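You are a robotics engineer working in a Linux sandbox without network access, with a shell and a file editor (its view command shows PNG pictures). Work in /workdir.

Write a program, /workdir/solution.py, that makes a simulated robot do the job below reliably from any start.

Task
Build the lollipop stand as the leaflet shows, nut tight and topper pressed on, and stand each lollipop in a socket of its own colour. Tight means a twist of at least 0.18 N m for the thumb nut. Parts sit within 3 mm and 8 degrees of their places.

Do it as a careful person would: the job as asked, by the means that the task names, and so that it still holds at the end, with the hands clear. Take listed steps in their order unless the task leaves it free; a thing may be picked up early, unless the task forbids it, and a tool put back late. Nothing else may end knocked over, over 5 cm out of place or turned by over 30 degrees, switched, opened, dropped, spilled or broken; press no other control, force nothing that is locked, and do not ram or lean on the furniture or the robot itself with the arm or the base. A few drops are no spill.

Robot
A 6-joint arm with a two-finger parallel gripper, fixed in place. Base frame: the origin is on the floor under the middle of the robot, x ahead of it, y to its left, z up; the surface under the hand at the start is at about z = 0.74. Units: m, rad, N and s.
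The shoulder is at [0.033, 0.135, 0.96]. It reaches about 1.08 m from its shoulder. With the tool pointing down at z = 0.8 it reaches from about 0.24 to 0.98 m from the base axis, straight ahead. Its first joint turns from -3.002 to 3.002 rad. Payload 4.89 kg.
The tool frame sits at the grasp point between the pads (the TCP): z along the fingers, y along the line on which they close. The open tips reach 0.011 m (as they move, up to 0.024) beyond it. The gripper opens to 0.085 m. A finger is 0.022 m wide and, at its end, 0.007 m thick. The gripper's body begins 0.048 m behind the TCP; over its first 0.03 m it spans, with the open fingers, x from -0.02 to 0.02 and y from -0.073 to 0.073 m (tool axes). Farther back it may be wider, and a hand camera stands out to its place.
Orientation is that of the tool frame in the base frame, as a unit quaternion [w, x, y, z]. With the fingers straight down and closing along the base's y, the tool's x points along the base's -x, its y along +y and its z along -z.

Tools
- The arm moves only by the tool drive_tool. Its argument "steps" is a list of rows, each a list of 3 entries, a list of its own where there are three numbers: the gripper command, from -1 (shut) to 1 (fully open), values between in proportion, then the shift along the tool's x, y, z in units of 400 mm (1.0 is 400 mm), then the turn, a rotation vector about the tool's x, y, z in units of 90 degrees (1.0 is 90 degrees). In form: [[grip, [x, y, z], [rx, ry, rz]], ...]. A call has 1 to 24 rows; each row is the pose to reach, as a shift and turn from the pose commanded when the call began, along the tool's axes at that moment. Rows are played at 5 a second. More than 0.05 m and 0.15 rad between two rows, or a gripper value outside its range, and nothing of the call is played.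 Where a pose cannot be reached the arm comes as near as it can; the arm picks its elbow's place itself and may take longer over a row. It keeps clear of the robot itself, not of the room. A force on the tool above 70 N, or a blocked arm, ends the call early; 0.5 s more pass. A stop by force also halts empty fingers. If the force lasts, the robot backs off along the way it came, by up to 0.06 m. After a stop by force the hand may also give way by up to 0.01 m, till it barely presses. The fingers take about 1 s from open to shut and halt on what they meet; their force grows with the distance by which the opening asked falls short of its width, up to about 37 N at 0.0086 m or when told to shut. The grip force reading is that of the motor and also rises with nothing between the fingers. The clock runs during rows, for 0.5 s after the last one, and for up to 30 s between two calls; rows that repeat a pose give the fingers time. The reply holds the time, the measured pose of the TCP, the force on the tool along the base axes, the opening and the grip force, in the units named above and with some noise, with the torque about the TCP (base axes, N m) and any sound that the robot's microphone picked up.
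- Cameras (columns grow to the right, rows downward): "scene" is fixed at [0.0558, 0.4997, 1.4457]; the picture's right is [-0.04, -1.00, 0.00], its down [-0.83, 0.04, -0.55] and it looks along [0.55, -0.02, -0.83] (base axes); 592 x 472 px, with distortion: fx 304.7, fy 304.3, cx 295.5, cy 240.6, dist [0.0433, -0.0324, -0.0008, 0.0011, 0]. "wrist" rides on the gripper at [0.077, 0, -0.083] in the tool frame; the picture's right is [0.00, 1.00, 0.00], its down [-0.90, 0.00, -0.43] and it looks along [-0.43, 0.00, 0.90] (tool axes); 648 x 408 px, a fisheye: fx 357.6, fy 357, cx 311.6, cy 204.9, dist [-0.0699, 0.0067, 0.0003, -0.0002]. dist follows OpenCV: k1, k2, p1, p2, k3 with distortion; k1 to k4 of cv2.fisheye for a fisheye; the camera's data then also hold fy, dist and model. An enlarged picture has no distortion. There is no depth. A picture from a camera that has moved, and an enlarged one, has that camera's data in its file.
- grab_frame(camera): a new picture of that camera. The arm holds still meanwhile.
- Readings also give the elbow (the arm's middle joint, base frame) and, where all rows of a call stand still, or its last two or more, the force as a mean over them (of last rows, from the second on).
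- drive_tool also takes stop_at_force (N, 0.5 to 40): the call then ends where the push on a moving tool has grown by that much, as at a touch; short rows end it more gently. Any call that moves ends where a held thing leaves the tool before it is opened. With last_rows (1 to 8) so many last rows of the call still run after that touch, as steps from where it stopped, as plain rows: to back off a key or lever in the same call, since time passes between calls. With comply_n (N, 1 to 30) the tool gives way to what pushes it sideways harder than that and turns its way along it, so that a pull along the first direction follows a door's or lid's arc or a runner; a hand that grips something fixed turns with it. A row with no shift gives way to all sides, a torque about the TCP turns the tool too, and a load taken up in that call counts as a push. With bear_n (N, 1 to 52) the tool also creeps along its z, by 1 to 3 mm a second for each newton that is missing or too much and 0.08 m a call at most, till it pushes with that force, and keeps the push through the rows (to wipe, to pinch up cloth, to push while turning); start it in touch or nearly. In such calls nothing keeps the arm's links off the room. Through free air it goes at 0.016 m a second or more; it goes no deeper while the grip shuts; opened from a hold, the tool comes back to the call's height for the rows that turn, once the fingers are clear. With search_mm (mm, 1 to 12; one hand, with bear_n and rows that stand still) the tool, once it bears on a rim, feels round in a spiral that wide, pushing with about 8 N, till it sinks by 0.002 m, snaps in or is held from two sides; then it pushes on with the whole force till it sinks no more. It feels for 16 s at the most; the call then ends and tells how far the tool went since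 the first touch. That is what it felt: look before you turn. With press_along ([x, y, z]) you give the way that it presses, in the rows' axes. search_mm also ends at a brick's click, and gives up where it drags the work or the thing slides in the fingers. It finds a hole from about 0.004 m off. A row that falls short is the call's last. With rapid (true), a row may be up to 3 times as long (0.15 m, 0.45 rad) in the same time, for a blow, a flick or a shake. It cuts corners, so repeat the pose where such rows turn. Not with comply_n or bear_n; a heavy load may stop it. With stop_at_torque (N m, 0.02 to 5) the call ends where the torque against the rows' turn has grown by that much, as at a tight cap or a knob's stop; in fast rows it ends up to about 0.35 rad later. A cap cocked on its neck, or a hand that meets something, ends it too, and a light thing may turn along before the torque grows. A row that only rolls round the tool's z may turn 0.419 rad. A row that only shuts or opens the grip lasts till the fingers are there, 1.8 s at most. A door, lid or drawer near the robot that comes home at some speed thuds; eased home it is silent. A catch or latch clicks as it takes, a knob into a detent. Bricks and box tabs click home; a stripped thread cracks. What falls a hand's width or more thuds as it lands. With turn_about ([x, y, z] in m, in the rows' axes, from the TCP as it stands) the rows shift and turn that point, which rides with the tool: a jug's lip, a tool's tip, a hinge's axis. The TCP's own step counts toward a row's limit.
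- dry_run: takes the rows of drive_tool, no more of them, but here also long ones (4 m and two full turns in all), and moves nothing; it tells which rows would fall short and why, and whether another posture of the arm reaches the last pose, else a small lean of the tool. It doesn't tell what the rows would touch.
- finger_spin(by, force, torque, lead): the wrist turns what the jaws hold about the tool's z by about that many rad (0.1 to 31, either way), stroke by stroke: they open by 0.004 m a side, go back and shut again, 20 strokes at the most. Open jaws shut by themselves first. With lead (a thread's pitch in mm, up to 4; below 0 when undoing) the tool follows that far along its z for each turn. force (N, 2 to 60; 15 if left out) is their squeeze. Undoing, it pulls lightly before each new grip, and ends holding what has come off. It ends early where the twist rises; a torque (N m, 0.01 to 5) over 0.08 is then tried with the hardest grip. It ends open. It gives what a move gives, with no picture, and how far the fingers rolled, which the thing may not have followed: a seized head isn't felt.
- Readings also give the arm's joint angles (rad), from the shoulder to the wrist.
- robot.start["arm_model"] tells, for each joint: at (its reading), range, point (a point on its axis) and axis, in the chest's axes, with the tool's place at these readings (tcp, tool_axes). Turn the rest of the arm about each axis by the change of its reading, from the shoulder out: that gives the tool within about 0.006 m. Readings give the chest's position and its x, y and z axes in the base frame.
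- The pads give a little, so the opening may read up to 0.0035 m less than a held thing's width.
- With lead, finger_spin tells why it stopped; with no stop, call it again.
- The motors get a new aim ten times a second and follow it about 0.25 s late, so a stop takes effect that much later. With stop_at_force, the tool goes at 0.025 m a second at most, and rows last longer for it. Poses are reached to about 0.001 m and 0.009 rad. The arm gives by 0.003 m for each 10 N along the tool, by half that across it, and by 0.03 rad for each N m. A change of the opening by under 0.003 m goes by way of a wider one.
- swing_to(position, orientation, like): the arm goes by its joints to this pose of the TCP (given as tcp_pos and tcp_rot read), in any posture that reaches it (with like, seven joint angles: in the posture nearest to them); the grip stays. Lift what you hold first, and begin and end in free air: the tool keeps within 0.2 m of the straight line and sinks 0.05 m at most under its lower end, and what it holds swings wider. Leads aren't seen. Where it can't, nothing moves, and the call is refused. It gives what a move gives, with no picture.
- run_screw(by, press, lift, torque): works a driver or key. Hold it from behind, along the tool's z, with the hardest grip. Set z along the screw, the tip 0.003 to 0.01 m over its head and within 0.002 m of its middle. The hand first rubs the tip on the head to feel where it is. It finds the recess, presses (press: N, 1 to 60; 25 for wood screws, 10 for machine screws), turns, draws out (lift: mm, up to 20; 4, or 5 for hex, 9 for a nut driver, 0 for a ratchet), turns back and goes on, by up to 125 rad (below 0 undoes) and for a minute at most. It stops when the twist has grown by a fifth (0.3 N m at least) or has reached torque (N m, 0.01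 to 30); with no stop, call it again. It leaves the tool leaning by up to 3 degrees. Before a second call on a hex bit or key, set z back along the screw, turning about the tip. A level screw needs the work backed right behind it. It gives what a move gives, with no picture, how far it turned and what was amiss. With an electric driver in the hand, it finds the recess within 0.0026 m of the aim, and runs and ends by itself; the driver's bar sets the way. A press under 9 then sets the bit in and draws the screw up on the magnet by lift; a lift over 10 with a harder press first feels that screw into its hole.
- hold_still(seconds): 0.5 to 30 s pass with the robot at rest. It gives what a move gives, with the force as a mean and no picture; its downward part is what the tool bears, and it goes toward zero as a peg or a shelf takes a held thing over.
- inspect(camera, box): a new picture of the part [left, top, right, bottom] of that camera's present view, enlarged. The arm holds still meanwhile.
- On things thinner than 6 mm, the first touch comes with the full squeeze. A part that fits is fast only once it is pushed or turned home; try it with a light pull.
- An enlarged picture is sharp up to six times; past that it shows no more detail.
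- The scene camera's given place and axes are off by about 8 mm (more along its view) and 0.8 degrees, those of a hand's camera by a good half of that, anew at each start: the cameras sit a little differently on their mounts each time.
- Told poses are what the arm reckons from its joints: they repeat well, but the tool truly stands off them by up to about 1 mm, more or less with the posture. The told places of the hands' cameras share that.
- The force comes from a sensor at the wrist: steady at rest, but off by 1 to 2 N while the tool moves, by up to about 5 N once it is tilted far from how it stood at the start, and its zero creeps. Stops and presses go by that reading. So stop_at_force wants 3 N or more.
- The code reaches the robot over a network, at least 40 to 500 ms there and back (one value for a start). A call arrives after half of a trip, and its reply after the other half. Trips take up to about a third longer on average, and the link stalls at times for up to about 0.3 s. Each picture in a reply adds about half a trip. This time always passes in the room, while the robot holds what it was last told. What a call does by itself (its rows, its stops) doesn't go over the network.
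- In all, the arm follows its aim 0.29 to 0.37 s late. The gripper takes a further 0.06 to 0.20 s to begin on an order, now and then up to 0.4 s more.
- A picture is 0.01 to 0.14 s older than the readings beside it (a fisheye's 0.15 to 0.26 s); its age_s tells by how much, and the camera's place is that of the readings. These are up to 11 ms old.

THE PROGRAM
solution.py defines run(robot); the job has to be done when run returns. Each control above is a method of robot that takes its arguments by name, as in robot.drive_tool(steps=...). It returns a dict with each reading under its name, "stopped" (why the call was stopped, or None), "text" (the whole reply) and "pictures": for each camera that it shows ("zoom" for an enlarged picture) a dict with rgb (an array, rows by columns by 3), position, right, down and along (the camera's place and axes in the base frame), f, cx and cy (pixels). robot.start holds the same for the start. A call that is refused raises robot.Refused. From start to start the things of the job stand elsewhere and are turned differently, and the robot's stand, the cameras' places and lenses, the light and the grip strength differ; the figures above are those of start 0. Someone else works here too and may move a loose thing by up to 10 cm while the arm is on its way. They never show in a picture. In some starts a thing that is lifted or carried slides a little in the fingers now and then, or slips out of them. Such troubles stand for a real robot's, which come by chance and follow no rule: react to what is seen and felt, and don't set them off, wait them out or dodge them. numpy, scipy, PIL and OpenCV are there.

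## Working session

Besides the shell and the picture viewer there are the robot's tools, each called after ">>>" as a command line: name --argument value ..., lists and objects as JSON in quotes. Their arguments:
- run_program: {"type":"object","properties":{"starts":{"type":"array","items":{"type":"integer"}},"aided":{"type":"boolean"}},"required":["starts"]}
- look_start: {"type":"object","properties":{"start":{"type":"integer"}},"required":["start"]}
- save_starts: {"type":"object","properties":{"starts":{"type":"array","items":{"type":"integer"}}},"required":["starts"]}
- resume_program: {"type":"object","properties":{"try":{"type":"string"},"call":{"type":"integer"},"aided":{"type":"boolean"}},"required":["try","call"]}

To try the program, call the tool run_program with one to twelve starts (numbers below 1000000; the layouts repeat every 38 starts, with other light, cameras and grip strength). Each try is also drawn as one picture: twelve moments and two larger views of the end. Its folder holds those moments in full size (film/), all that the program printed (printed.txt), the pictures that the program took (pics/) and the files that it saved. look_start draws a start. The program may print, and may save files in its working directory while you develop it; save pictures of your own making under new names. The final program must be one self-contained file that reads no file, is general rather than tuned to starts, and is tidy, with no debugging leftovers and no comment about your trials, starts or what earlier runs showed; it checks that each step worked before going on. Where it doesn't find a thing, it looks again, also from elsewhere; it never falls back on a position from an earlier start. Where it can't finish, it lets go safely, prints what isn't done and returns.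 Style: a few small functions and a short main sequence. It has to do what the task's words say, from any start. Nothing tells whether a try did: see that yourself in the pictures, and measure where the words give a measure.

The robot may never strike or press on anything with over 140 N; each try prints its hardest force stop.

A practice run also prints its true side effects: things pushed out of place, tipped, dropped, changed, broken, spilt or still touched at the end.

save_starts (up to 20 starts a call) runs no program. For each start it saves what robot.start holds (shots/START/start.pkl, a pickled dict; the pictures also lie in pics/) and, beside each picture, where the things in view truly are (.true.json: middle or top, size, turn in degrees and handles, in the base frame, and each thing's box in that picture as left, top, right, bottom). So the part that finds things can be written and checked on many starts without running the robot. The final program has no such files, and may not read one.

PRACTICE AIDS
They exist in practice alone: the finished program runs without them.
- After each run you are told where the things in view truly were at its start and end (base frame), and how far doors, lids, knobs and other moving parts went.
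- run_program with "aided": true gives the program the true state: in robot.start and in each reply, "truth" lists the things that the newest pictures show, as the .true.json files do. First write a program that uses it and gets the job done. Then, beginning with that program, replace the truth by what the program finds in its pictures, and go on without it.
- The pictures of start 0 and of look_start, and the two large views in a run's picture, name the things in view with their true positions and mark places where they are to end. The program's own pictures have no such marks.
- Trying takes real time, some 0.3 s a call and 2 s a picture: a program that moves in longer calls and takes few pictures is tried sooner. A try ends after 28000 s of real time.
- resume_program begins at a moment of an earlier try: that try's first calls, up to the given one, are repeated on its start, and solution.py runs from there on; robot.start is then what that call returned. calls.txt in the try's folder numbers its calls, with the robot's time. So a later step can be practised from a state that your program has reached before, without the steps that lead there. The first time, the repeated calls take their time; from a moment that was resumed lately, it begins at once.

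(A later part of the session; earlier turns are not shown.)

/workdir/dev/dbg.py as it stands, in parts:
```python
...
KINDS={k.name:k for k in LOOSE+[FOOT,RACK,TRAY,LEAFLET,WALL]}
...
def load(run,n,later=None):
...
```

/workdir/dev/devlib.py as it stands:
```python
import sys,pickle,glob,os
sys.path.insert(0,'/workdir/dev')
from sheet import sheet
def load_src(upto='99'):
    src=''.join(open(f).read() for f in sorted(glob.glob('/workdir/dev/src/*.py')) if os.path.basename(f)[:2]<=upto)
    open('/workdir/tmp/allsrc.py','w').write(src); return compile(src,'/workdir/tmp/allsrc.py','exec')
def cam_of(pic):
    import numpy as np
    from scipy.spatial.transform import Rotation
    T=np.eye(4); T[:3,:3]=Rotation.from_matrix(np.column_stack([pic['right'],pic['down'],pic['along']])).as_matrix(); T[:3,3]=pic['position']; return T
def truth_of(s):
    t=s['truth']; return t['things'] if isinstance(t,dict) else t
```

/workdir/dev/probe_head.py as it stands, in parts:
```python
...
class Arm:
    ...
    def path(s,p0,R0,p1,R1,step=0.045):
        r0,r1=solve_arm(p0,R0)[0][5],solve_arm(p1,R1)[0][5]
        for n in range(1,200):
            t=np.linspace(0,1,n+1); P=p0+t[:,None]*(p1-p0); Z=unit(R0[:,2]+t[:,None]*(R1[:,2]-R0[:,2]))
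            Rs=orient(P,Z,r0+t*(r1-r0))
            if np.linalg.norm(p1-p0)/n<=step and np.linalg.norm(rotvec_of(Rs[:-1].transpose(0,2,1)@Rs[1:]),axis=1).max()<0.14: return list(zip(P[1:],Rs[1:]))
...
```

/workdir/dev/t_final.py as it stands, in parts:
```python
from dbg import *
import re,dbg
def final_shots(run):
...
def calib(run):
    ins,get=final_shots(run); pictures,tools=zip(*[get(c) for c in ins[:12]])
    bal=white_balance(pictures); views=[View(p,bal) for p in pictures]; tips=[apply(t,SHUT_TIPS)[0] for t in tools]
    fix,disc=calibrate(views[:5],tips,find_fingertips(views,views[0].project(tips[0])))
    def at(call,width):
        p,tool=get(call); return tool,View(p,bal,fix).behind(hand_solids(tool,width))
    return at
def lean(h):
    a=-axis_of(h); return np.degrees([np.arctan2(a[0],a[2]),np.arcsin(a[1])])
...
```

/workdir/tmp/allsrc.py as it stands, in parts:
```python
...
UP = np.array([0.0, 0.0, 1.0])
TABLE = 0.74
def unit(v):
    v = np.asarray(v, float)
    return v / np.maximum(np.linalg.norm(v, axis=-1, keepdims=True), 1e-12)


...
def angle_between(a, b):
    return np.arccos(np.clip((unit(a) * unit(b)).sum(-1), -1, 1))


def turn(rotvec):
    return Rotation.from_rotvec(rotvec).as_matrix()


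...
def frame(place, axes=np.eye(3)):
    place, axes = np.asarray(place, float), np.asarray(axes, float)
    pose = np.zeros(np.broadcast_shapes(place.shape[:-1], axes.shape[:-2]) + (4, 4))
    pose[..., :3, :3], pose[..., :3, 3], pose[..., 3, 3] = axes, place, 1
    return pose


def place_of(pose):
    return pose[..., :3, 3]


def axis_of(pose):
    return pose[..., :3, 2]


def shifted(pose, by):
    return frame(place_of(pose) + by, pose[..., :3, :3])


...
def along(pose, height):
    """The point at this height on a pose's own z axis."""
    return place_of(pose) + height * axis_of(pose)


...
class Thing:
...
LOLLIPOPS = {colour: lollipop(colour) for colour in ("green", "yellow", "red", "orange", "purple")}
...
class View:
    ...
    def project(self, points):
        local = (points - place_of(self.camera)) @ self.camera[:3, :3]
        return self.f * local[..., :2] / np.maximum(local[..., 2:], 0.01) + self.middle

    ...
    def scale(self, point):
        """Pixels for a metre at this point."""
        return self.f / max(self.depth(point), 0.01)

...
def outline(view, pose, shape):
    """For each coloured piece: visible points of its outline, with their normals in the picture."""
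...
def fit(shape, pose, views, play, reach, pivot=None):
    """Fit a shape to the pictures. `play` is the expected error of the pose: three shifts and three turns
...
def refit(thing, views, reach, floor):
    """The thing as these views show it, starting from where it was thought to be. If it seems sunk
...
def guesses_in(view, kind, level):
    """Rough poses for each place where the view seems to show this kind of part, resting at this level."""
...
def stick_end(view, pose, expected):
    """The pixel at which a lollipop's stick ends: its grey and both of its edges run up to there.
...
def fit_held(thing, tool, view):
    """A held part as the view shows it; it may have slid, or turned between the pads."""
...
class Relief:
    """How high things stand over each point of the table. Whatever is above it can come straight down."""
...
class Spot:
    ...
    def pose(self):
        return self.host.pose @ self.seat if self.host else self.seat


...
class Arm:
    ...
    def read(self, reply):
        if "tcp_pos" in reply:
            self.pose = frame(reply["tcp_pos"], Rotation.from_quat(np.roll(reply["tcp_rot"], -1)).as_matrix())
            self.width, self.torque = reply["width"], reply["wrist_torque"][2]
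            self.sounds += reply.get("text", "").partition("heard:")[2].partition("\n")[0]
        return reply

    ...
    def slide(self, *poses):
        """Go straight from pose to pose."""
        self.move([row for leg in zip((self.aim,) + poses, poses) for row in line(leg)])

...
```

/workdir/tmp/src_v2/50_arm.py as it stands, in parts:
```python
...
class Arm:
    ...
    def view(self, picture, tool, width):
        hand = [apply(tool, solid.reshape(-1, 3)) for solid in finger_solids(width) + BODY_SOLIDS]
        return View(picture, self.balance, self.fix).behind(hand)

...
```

View /workdir/tmp/a.png

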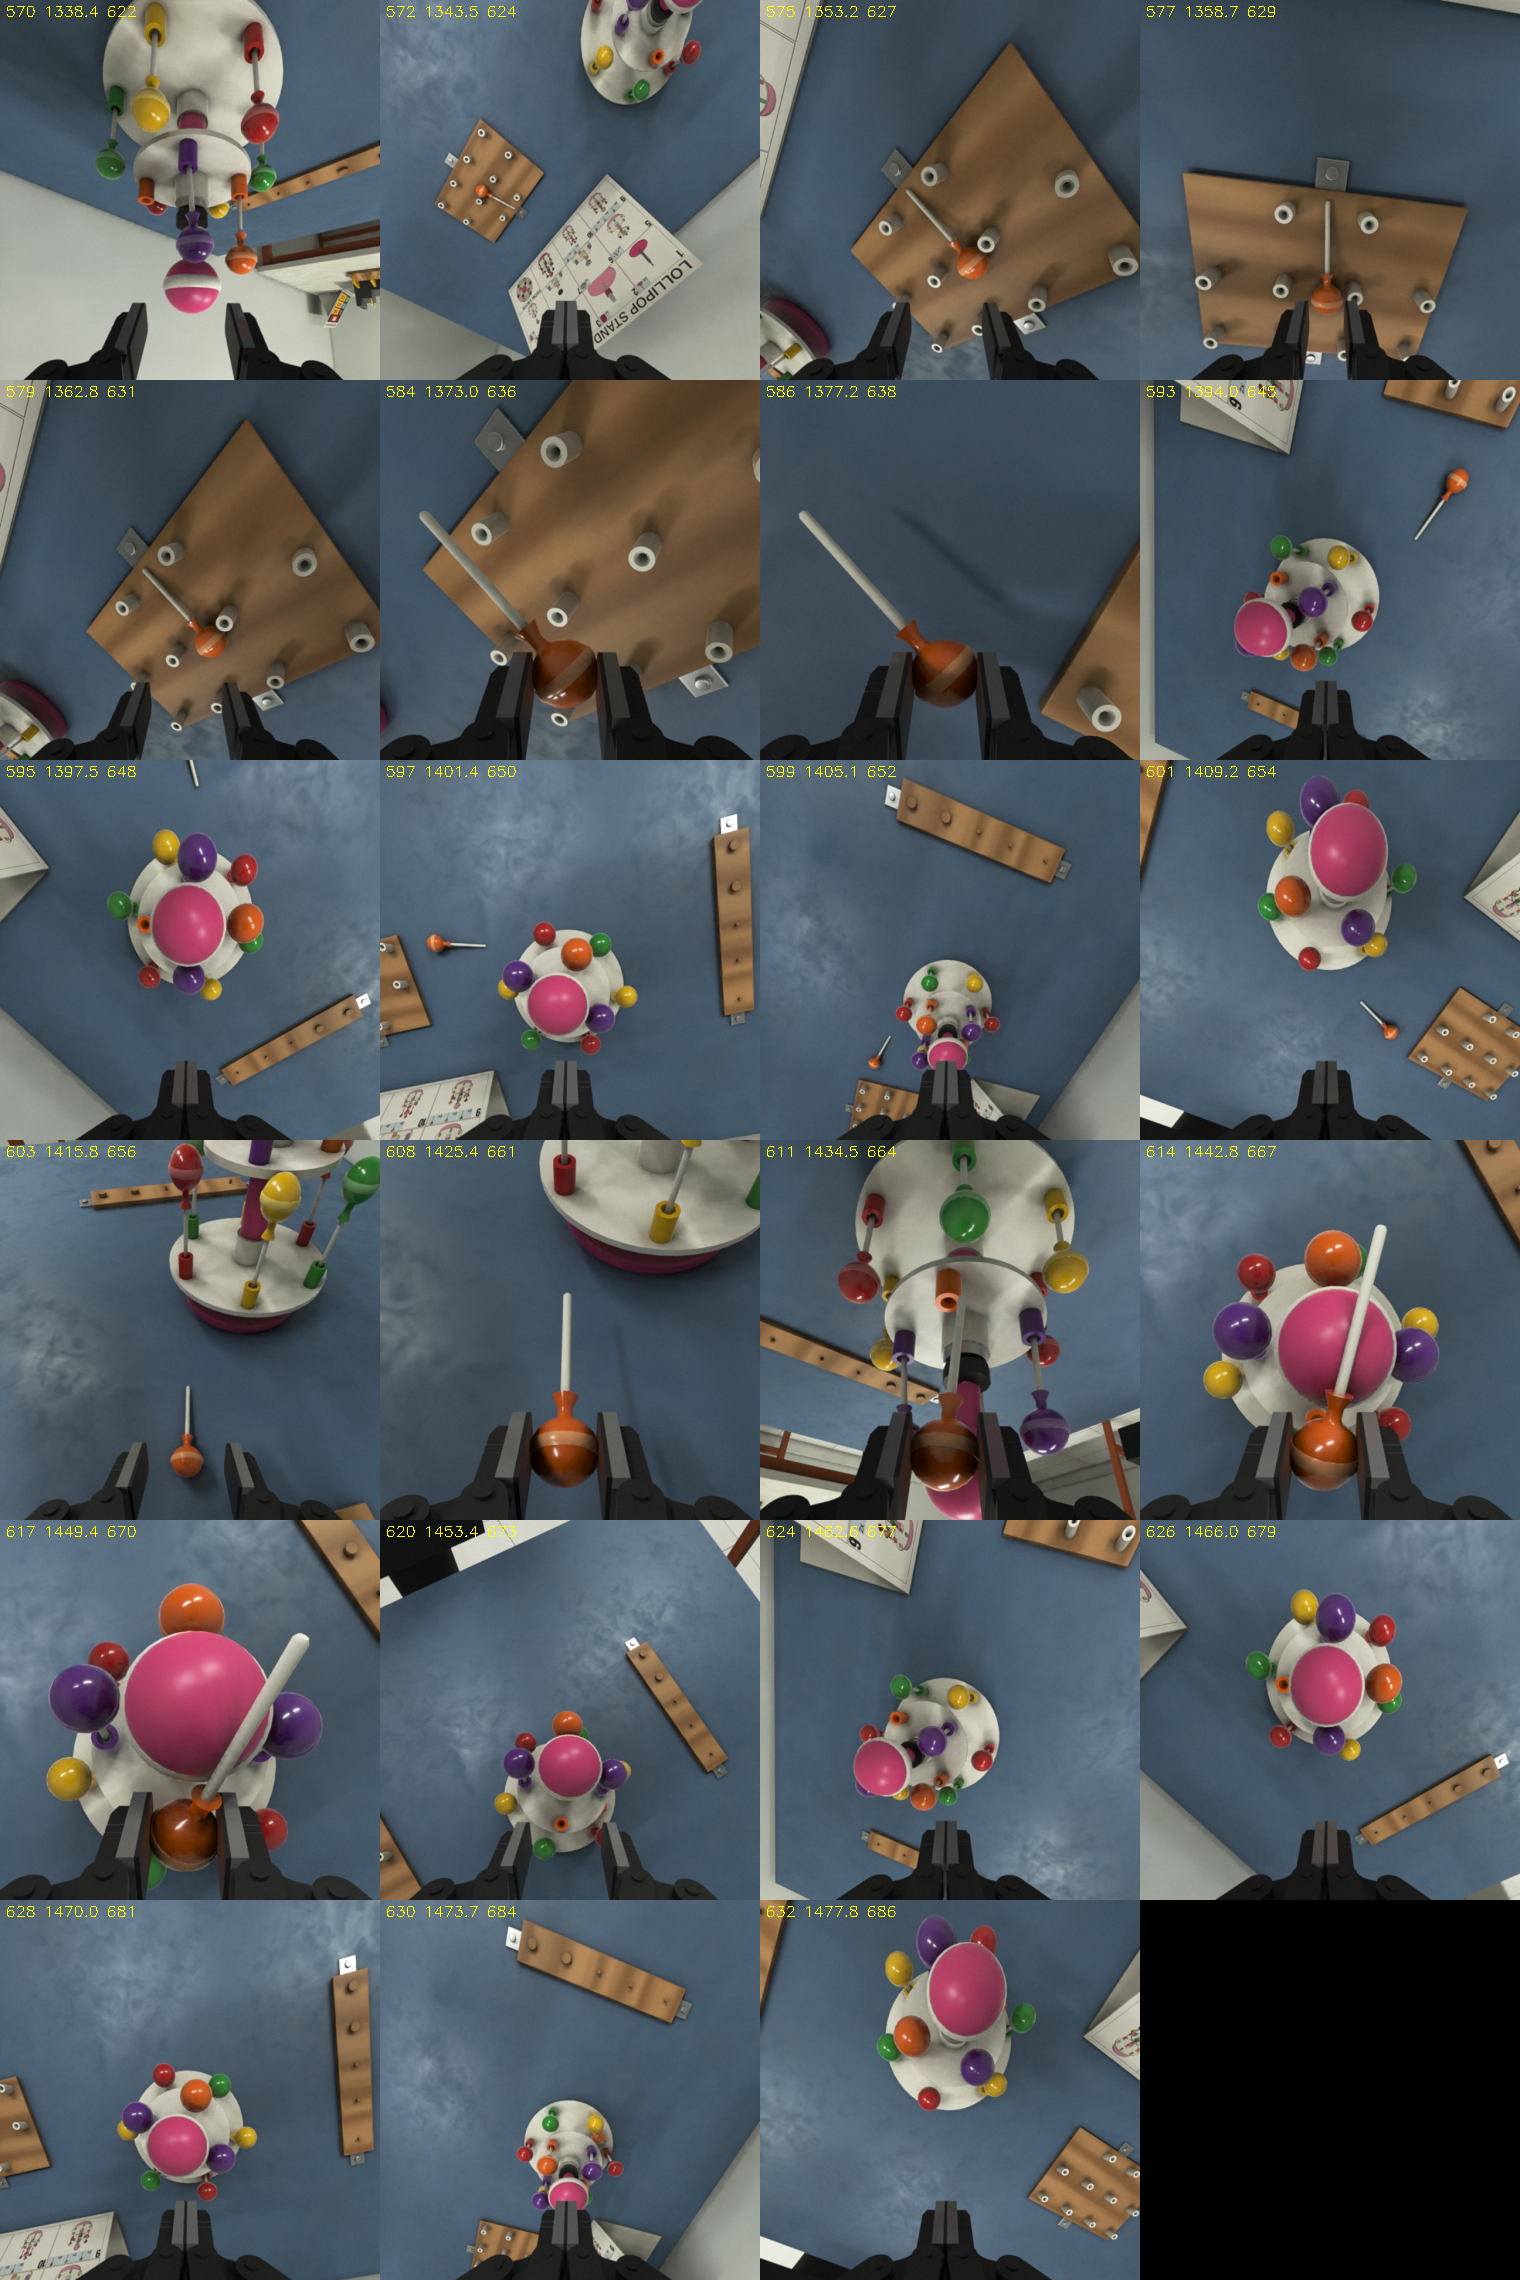

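```bash
cd /workdir/dev; sed -i 's/^import re,dbg/import re,dbg,json/' t_final.py; python3 t_final.py
```

```text
0.9042553191489362 [ 579.1 -236.   753.2]
[30.  -0.1]
608 0.9157303370786517 [30.5  0.2] [-3.7  0.3 16.7] tool tilt 51.84773287368492 tilt 82.35272451503275
611 0.5246913580246914 [22.   0.2] [-4.4  0.4 16.5] tool tilt 30.344158962426235 tilt 8.342415627965021
614 0.8428571428571429 [71.8 13.2] [-5.5  0.3 17.9] tool tilt 24.806647964458108 tilt 97.02940683300699
617 0.8461538461538461 [116.1  15.1] [-3.5  1.8 19.4] tool tilt 32.989249593184525 tilt 147.4260849339468
```

View /workdir/tmp/a.png

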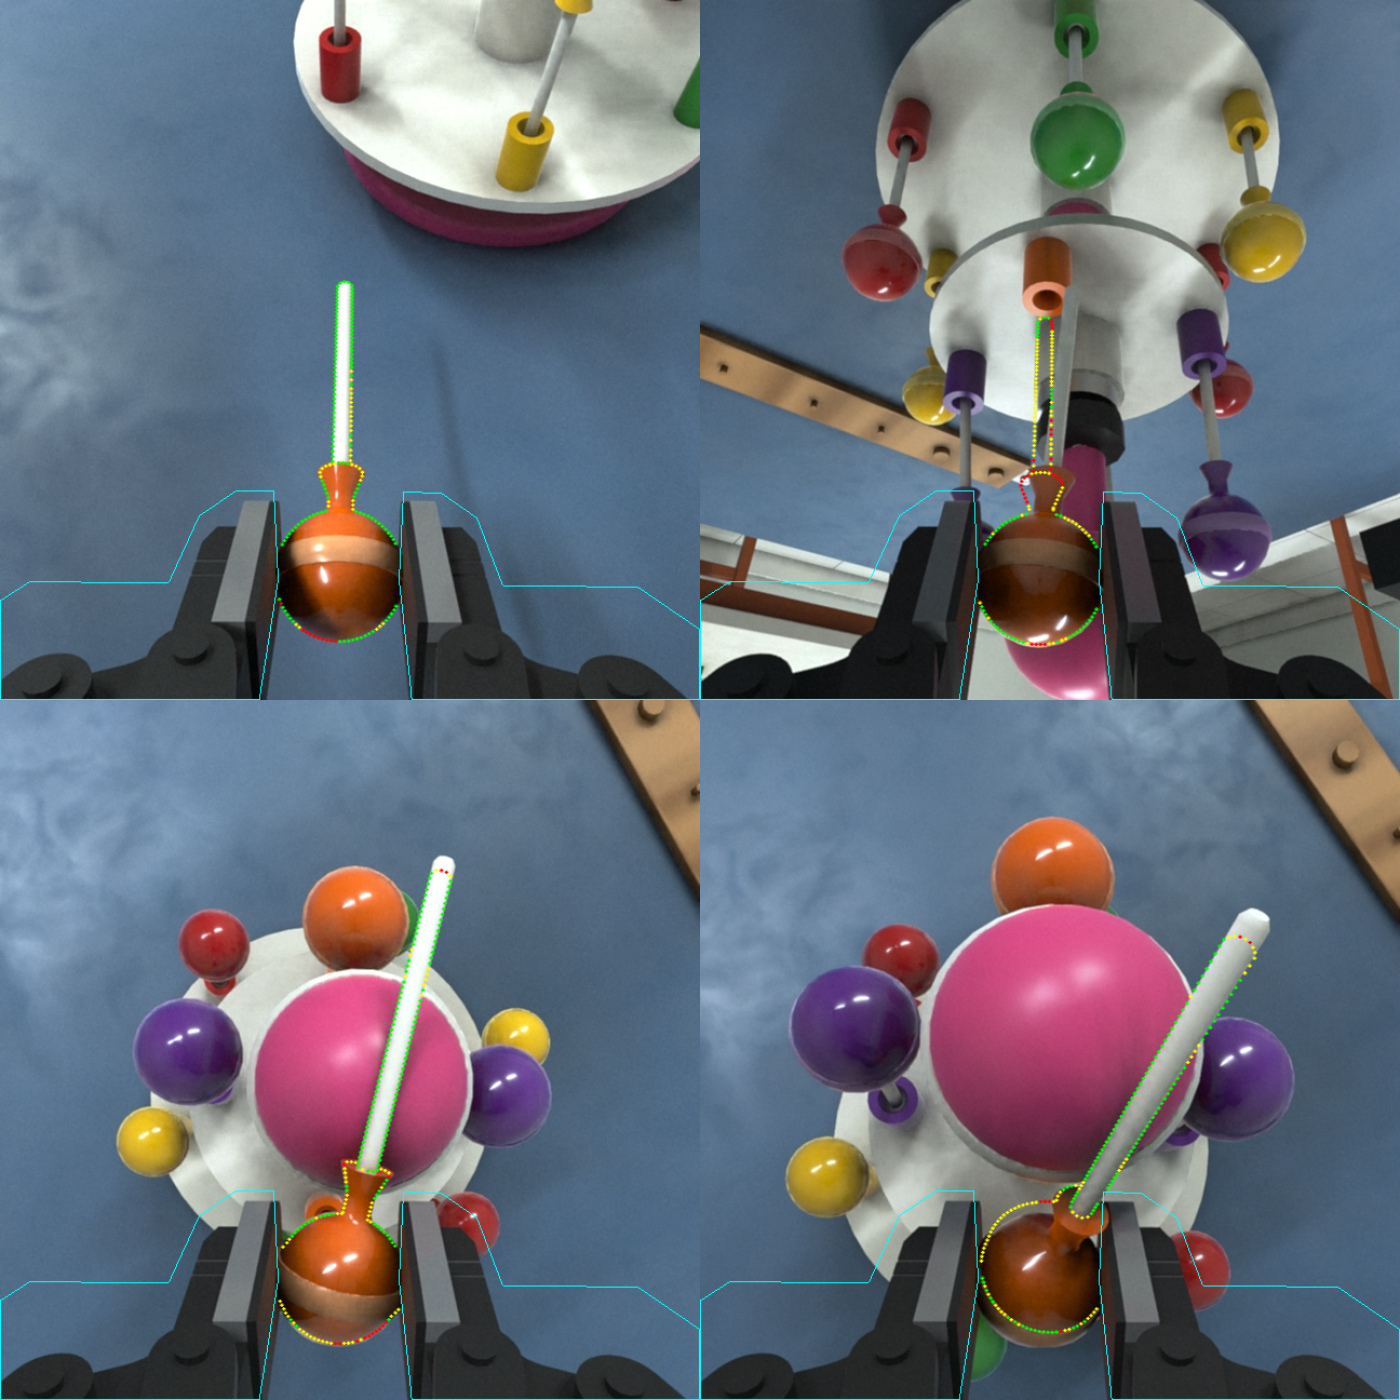

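```bash
cd /workdir/dev; cat > t_slide_data.py <<'E'
from dbg import *
import os
out=[]
for d in sorted(glob.glob('/workdir/runs/0[34][237]_start*')):
    r=os.path.basename(d)
    if r[:3] not in ('033','037','042'): continue
    fs=sorted(glob.glob(d+'/shots/*.pkl')); hs=[pickle.load(open(f,'rb')) for f in fs]
    for i in range(1,len(fs)-1):
        a,b,c=hs[i-1]['held'],hs[i]['held'],hs[i+1]['held']
        if a and b and c and 'lollipop' in b[0][0] and not np.allclose(b[0][1],c[0][1]):
            out.append((r,i+1,b[0][0],b[0][1],c[0][1]))
pickle.dump(out,open('/workdir/tmp/slide.pkl','wb')); print(len(out))
E
python3 t_slide_data.py; grep -h "hold s" ../runs/0{33,37,42}_*/log.txt | awk -F'[][]' '{n=split($4,a,","); if(n>3) print $0}' | cut -c1-190 | head -40
cat > t_f2.py <<'E'
from t_final import *
at=calib('044_start3059'); K=LOLLIPOPS['orange']; floor=Relief([])
tool,v=at(603,0.045)
th=max((refit(Thing(K,p),[v],.006,floor) for p in guesses_in(v,K,TABLE)),key=lambda t:t.score)
tool,v=at(608,0.026); hold=inv(tool)@fit_held(Thing(K,shifted(th.pose,0.07*UP)),tool,v).pose
old=dbg.fit
def f(*a,**k):
    r=old(*a,**k); print('   ',lean(inv(tool)@a[1]),'->',lean(inv(tool)@r[0]),round(r[1],2)); return r
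dbg.fit=f
for w in (0.024,0.025,0.026):
    tool,v=at(611,w); s=fit_held(Thing(K,tool@hold),tool,v); print(w,s.score,lean(inv(tool)@s.pose))
E
python3 t_f2.py
```

```text
246
[  34   72.7]   #15 hold s [0.71, 0.83, 0.83, 0.83, 0.68, 0.72, 0.5, 0.7] grip [ 2.2  0.3 15.6] lean [40.2 -0.1] tip moved [ 0.1 -0.2 -0.2] w 26.8
[ 119  261.9]   #37 hold s [0.31, 0.3, 0.29, 0.29, 0.27, 0.22, 0.11, 0.21] grip [-0.7  0.7 18.5] lean [-0.2  0. ] tip moved [0. 0. 0.] w 28.1
[ 329  747.9]   #64 hold s [0.63, 0.45, 0.42, 0.63, 0.62, 0.56, 0.31, 0.2] grip [-0.3 -0.  11.7] lean [90.4 31.7] tip moved [-0.4  0.2  0.9] w 47.3
[ 331  752.4]   #65 hold s [0.66, 0.67, 0.67, 0.66, 0.65, 0.66, 0.37, 0.34] grip [-0.6 -0.1 11.9] lean [91.  31.5] tip moved [-0.1 -0.2 -0.2] w 47.3
[ 571 1219.2]   #133 hold s [0.25, 0.2, 0.22, 0.86] grip [ 3.1  0.1 14.8] lean [64.8 31.9] tip moved [ 12.6 -11.6   1.5] w 25.5
[ 311  822.6]   #58 hold s [0.67, 0.77, 0.61, 0.76, 0.58, 0.64, 0.59, 0.39, 0.83] grip [-2.4 -0.3 14.9] lean [49.9 -6. ] tip moved [-0.9 -9.  -0.8] w 25.5
[  88  212.6]   #29 hold s [0.68, 0.67, 0.67, 0.68, 0.22, 0.67, 0.08, 0.19] grip [-0.4  0.1 12.9] lean [19.9  0.2] tip moved [-0.3  0.3  0.5] w 31.8
[ 442 1091.0]   #109 hold s [0.29, 0.16, 0.56, 0.21, 0.38, 0.21, 0.89] grip [-2.9  0.1 15. ] lean [130.   -0.6] tip moved [-14.3  -0.7 -45.2] w 6.6
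[ 295  713.9]   #49 hold s [0.68, 0.73, 0.72, 0.71, 0.52, 0.65, 0.52, 0.4, 0.79] grip [-0.9  0.  16.5] lean [50.   0.1] tip moved [ 0.3 -0.3  0.9] w 25.5
[ 101  251.9]   #32 hold s [0.7, 0.7, 0.71, 0.7, 0.09, 0.47, 0.23, 0.29] grip [ 3.3 -0.5 16.2] lean [39.8  0. ] tip moved [-0.2 -0.3  0.2] w 31.1
[ 500 1219.5]   #127 hold s [0.48, 0.41, 0.38, 0.27, 0.39, 0.41, 0.42, 0.44, 0.39] grip [-1.  -0.5 16.3] lean [50.8  0.4] tip moved [0. 0. 0.] w 25.2
[  34   88.3]   #15 hold s [0.72, 0.83, 0.83, 0.84, 0.69, 0.89] grip [ 2.5  0.2 15.6] lean [41.2 -0. ] tip moved [ 0.1 -0.   0. ] w 26.2
[  52  135.9]   #20 hold s [0.72, 0.72, 0.27, 0.41, 0.47, 0.12, 0.06, 0.1] grip [ 1.6  0.6 12.4] lean [40.   0.4] tip moved [ 0.5 -0.1 -0.2] w 31.5
[ 441 1162.1]   #106 hold s [0.72, 0.7, 0.73, 0.7, 0.65, 0.52, 0.66, 0.42, 0.7] grip [-1.3  0.5 15.3] lean [50.4  0.3] tip moved [-0.2  1.  -0.3] w 25.6
[  52  123.5]   #20 hold s [0.49, 0.71, 0.3, 0.71, 0.44, 0.1, 0.26, 0.09] grip [ 4.7  0.  15. ] lean [39.8  0.1] tip moved [ 4.  -0.   3.1] w 31.9
[  54  125.2]   #21 hold s [0.72, 0.71, 0.22, 0.38, 0.5, 0.14, 0.19, 0.14] grip [ 4.9  0.  14.9] lean [39.9  0.1] tip moved [ 0.2 -0.  -0.2] w 31.9
[  52  115.0]   #20 hold s [0.71, 0.71, 0.34, 0.38, 0.13, 0.16, 0.08, 0.09] grip [-0.2 -0.1 12.7] lean [39.4  0.3] tip moved [-0.7 -0.   0.1] w 31.6
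[  85  184.8]   #28 hold s [0.7, 0.72, 0.74, 0.72, 0.74, 0.7, 0.22, 0.27] grip [ 0.5  0.1 12.7] lean [-0.1 -0.3] tip moved [ 0.4 -0.2  0.4] w 31.9
[ 351  808.6]   #72 hold s [0.71, 0.71, 0.73, 0.74, 0.66, 0.4, 0.64, 0.41, 0.72] grip [-3.6  0.4 18.8] lean [53.  -0.2] tip moved [ 1.4  0.4 -2. ] w 26.2
[  36   86.1]   #16 hold s [0.7, 0.71, 0.64, 0.9] grip [ 2.5  0.  16.2] lean [42.1  0. ] tip moved [ 0.5 -0.  -0.1] w 26.4
[  34   85.2]   #15 hold s [0.71, 0.82, 0.82, 0.82, 0.7, 0.84, 0.58, 0.7] grip [ 1.7 -0.1 15. ] lean [40. -0.] tip moved [-0.4  0.  -0.2] w 26.9
[  36   89.5]   #16 hold s [0.71, 0.79, 0.79, 0.83, 0.71, 0.7, 0.74, 0.73] grip [ 2.2  0.2 15.2] lean [40.1  0. ] tip moved [0.5 0.3 0.2] w 26.9
    [30.5  0.2] -> [31.7  0.9] 0.45
    [30.5  0.2] -> [22.4 -0.1] 0.49
    [42.   0.2] -> [51.2  0.8] 0.4
    [19.   0.2] -> [22.4 -0.1] 0.48
    [56.3  0.2] -> [61.8  1.2] 0.48
    [4.7 0.2] -> [19.1  5. ] 0.71
    [76.3  0.2] -> [62.2  1.2] 0.46
    [-15.3   0.2] -> [-15.1  -4.6] 0.65
    [35.8  4.8] -> [34.3  5.6] 0.83
0.024 0.8285714285714286 [34.3  5.6]
    [30.5  0.2] -> [31.5  0.6] 0.51
    [30.5  0.2] -> [22.4 -0. ] 0.49
    [42.   0.2] -> [51.   0.9] 0.4
    [19.   0.2] -> [22.3 -0.1] 0.5
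    [56.3  0.2] -> [61.4  1.2] 0.48
    [4.7 0.2] -> [18.4  5. ] 0.7
    [76.3  0.2] -> [62.2  1.2] 0.54
    [-15.3   0.2] -> [-15.1  -4.7] 0.63
    [34.8  4.8] -> [34.3  5.7] 0.84
0.025 0.8379888268156425 [34.3  5.7]
    [30.5  0.2] -> [31.6  0.4] 0.51
    [30.5  0.2] -> [22.3 -0.1] 0.5
    [42.   0.2] -> [50.9  0.8] 0.41
    [19.   0.2] -> [22.2 -0.1] 0.51
    [56.3  0.2] -> [61.1  1.2] 0.49
    [4.7 0.2] -> [13.4  4.8] 0.57
    [76.3  0.2] -> [61.6  1.2] 0.49
    [-15.3   0.2] -> [-15.5  -4.5] 0.64
    [22.2  0.4] -> [22.   0.2] 0.52
0.026 0.5246913580246914 [22.   0.2]
```

```bash
cd /workdir/dev; cat > t_slide.py <<'E'
from dbg import *
import dbg,time
data=pickle.load(open('/workdir/tmp/slide.pkl','rb')); part,parts,scale=int(sys.argv[1]),int(sys.argv[2]),float(sys.argv[3])
if len(sys.argv)>4: exec(open(sys.argv[4]).read(),dbg.__dict__)
def lean(h):
    a=-axis_of(h); return np.degrees([np.arctan2(a[0],a[2]),np.arcsin(a[1])])
res=[]; t0=time.time()
for i,(r,n,name,before,after) in enumerate(data):
    if i%parts!=part or not 5<lean(after)[0]<62: continue
    rng=np.random.default_rng(i); arm,sc,v=load(r,n); K=KINDS[name]
    a=rng.uniform(0,2*np.pi); size=np.radians(rng.uniform(4,10))*scale
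    x=unit(np.cross([0,1,0],axis_of(after))); rv=size*(np.cos(a)*x+np.sin(a)*np.array([0,1,0]))
    c=along(after,K.grip); prior=frame(c+scale*rng.normal(size=3)*[.001,0,.001],turn(rv))@frame(-c)@(after if scale else before)
    s=dbg.fit_held(Thing(K,arm.pose@prior),arm.pose,v); h=inv(arm.pose)@s.pose
    err=np.linalg.norm(place_of(h)-place_of(after))*1e3; res.append((err,s.score))
    if err>2.5: print(r,n,name,'true',lean(after),'prior',lean(prior),'got',lean(h),f'err {err:.1f} s {s.score:.2f}',flush=True)
res=np.array(res); print(len(res),'bad',(res[:,0]>2.5).sum(),'bad&accepted',((res[:,0]>2.5)&(res[:,1]>.5)).sum(),'median',np.percentile(res[:,0],[50,90]).round(2).tolist(),'scores',np.percentile(res[res[:,0]<2.5,1],[0,2,10,50]).round(2).tolist(),f'{time.time()-t0:.0f}s')
E
python3 t_slide.py 0 2 1 > /tmp/s1.txt 2>&1 & python3 t_slide.py 1 2 1 > /tmp/s2.txt 2>&1; wait; cat /tmp/s1.txt /tmp/s2.txt
```

```text
033_start37 123 orange lollipop true [21.6 -1. ] prior [21.4  8.1] got [-34.5   8.5] err 79.7 s 0.79
042_start2298 91 green lollipop true [51.   0.2] prior [48.7  7.9] got [19.6  3.4] err 44.9 s 0.36
122 bad 2 bad&accepted 1 median [0.03, 0.2] scores [0.7, 0.74, 0.8, 0.9] 34s
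033_start27 129 purple lollipop true [29.5 -0.1] prior [34.1 -8.4] got [37.8 -7.6] err 14.5 s 0.41
037_start1033 63 green lollipop true [30.4  0.3] prior [32.3  6.9] got [-27.8   5.9] err 82.5 s 0.83
037_start799 101 orange lollipop true [54.9  4.1] prior [50.6  0.2] got [52.1  4.2] err 4.1 s 0.89
037_start994 112 orange lollipop true [50.4  0.3] prior [59.5 -0.5] got [69.   0.5] err 26.0 s 0.80
042_start2293 92 purple lollipop true [51.1  0. ] prior [58.1  1.4] got [67.2  0.2] err 23.0 s 0.78
042_start2296 65 green lollipop true [54.4  4.6] prior [52.9 13.2] got [65.7  4.4] err 15.8 s 0.82
042_start2301 75 red lollipop true [30.1  0.6] prior [23.6  5.8] got [31.8  0.6] err 4.6 s 0.67
123 bad 7 bad&accepted 6 median [0.02, 0.37] scores [0.69, 0.77, 0.82, 0.9] 31s
```

```bash
cd /workdir/dev; cat > /tmp/v1.py <<'E'
def fit_held(thing, tool, view):
    """A held part as the view shows it; it may have slid, or turned between the pads."""
    kind, ball = thing.kind, thing.kind.has_ball

    def pivot(pose):
        x = unit(np.cross(tool[:3, 1], axis_of(pose)))
        return frame(along(pose, kind.grip), np.column_stack([x, np.cross(axis_of(pose), x), axis_of(pose)]))

    def swung(pose, angles, about=(0, 1, 0)):
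        return pivot(pose) @ frame(np.zeros(3), turn(np.outer(angles, about))) @ inv(pivot(pose)) @ pose

    def fitted(guess, play, reach):
        """A pose that hides much of the outline is not the better for it."""
        pose, score = fit(kind.shape, guess, [view], play, reach, pivot(guess))
        now, before = (sum(len(part[1]) for part in outline(view, each, kind.shape)) for each in (pose, thing.pose))
        return pose, score * min(1, 1.2 * now / max(before, 1))

    snug = (0.001, 0.0007, 0.0015, 0.06 if ball else 0.01, 0.1 if ball else 0.02, 0.05 if kind.keyed else 1e-6)
    loose = (0.006, 0.001, 0.006, 0.2 if ball else 0.02, 0.2, 0.1 if kind.keyed else 1e-6)
    others = [(guess, snug, 0.004) for guess in swung(thing.pose, [0.08, -0.08, 0.16, -0.16], (1, 0, 0)) if ball]
    others += [(guess, loose, 0.012) for guess in swung(thing.pose, [0, 0.2, -0.2, 0.45, -0.45, 0.8, -0.8])]
    best, score = fitted(thing.pose, snug, 0.006)
    for way in others:
        if score < 0.72 and (other := fitted(*way))[1] > score + 0.15:
            best, score = other
    if kind.is_lollipop and min(axis_of(best) @ axis_of(tool), axis_of(thing.pose) @ axis_of(tool)) < -0.4:
        guesses = swung(best, np.linspace(-0.6, 0.6, 241))
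        end = stick_end(view, best, place_of(thing.pose))
        off = np.linalg.norm(view.project(place_of(guesses)) - end, axis=1) / view.scale(place_of(best))
        guess = guesses[np.hypot(off / 0.0005, angle_between(axis_of(guesses), axis_of(thing.pose)) / 0.1).argmin()]
        best, score = fitted(guess, snug, 0.0015)
    return Thing(kind, best, score)
E
python3 t_slide.py 0 2 1 /tmp/v1.py > /tmp/s1.txt 2>&1 & python3 t_slide.py 1 2 1 /tmp/v1.py > /tmp/s2.txt 2>&1; wait; cat /tmp/s1.txt /tmp/s2.txt; python3 t_slide.py 0 2 0 /tmp/v1.py > /tmp/s1.txt 2>&1 & python3 t_slide.py 1 2 0 /tmp/v1.py > /tmp/s2.txt 2>&1; wait; cat /tmp/s1.txt /tmp/s2.txt
```

```text
122 bad 0 bad&accepted 0 median [0.02, 0.16] scores [0.7, 0.74, 0.79, 0.9] 19s
037_start799 101 orange lollipop true [54.9  4.1] prior [50.6  0.2] got [52.1  4.2] err 4.1 s 0.89
042_start2296 65 green lollipop true [54.4  4.6] prior [52.9 13.2] got [61.4  4.5] err 9.9 s 0.80
123 bad 2 bad&accepted 2 median [0.02, 0.16] scores [0.74, 0.77, 0.81, 0.9] 18s
122 bad 0 bad&accepted 0 median [0.0, 0.0] scores [0.7, 0.74, 0.8, 0.9] 15s
123 bad 0 bad&accepted 0 median [0.0, 0.0] scores [0.74, 0.77, 0.82, 0.9] 14s
```

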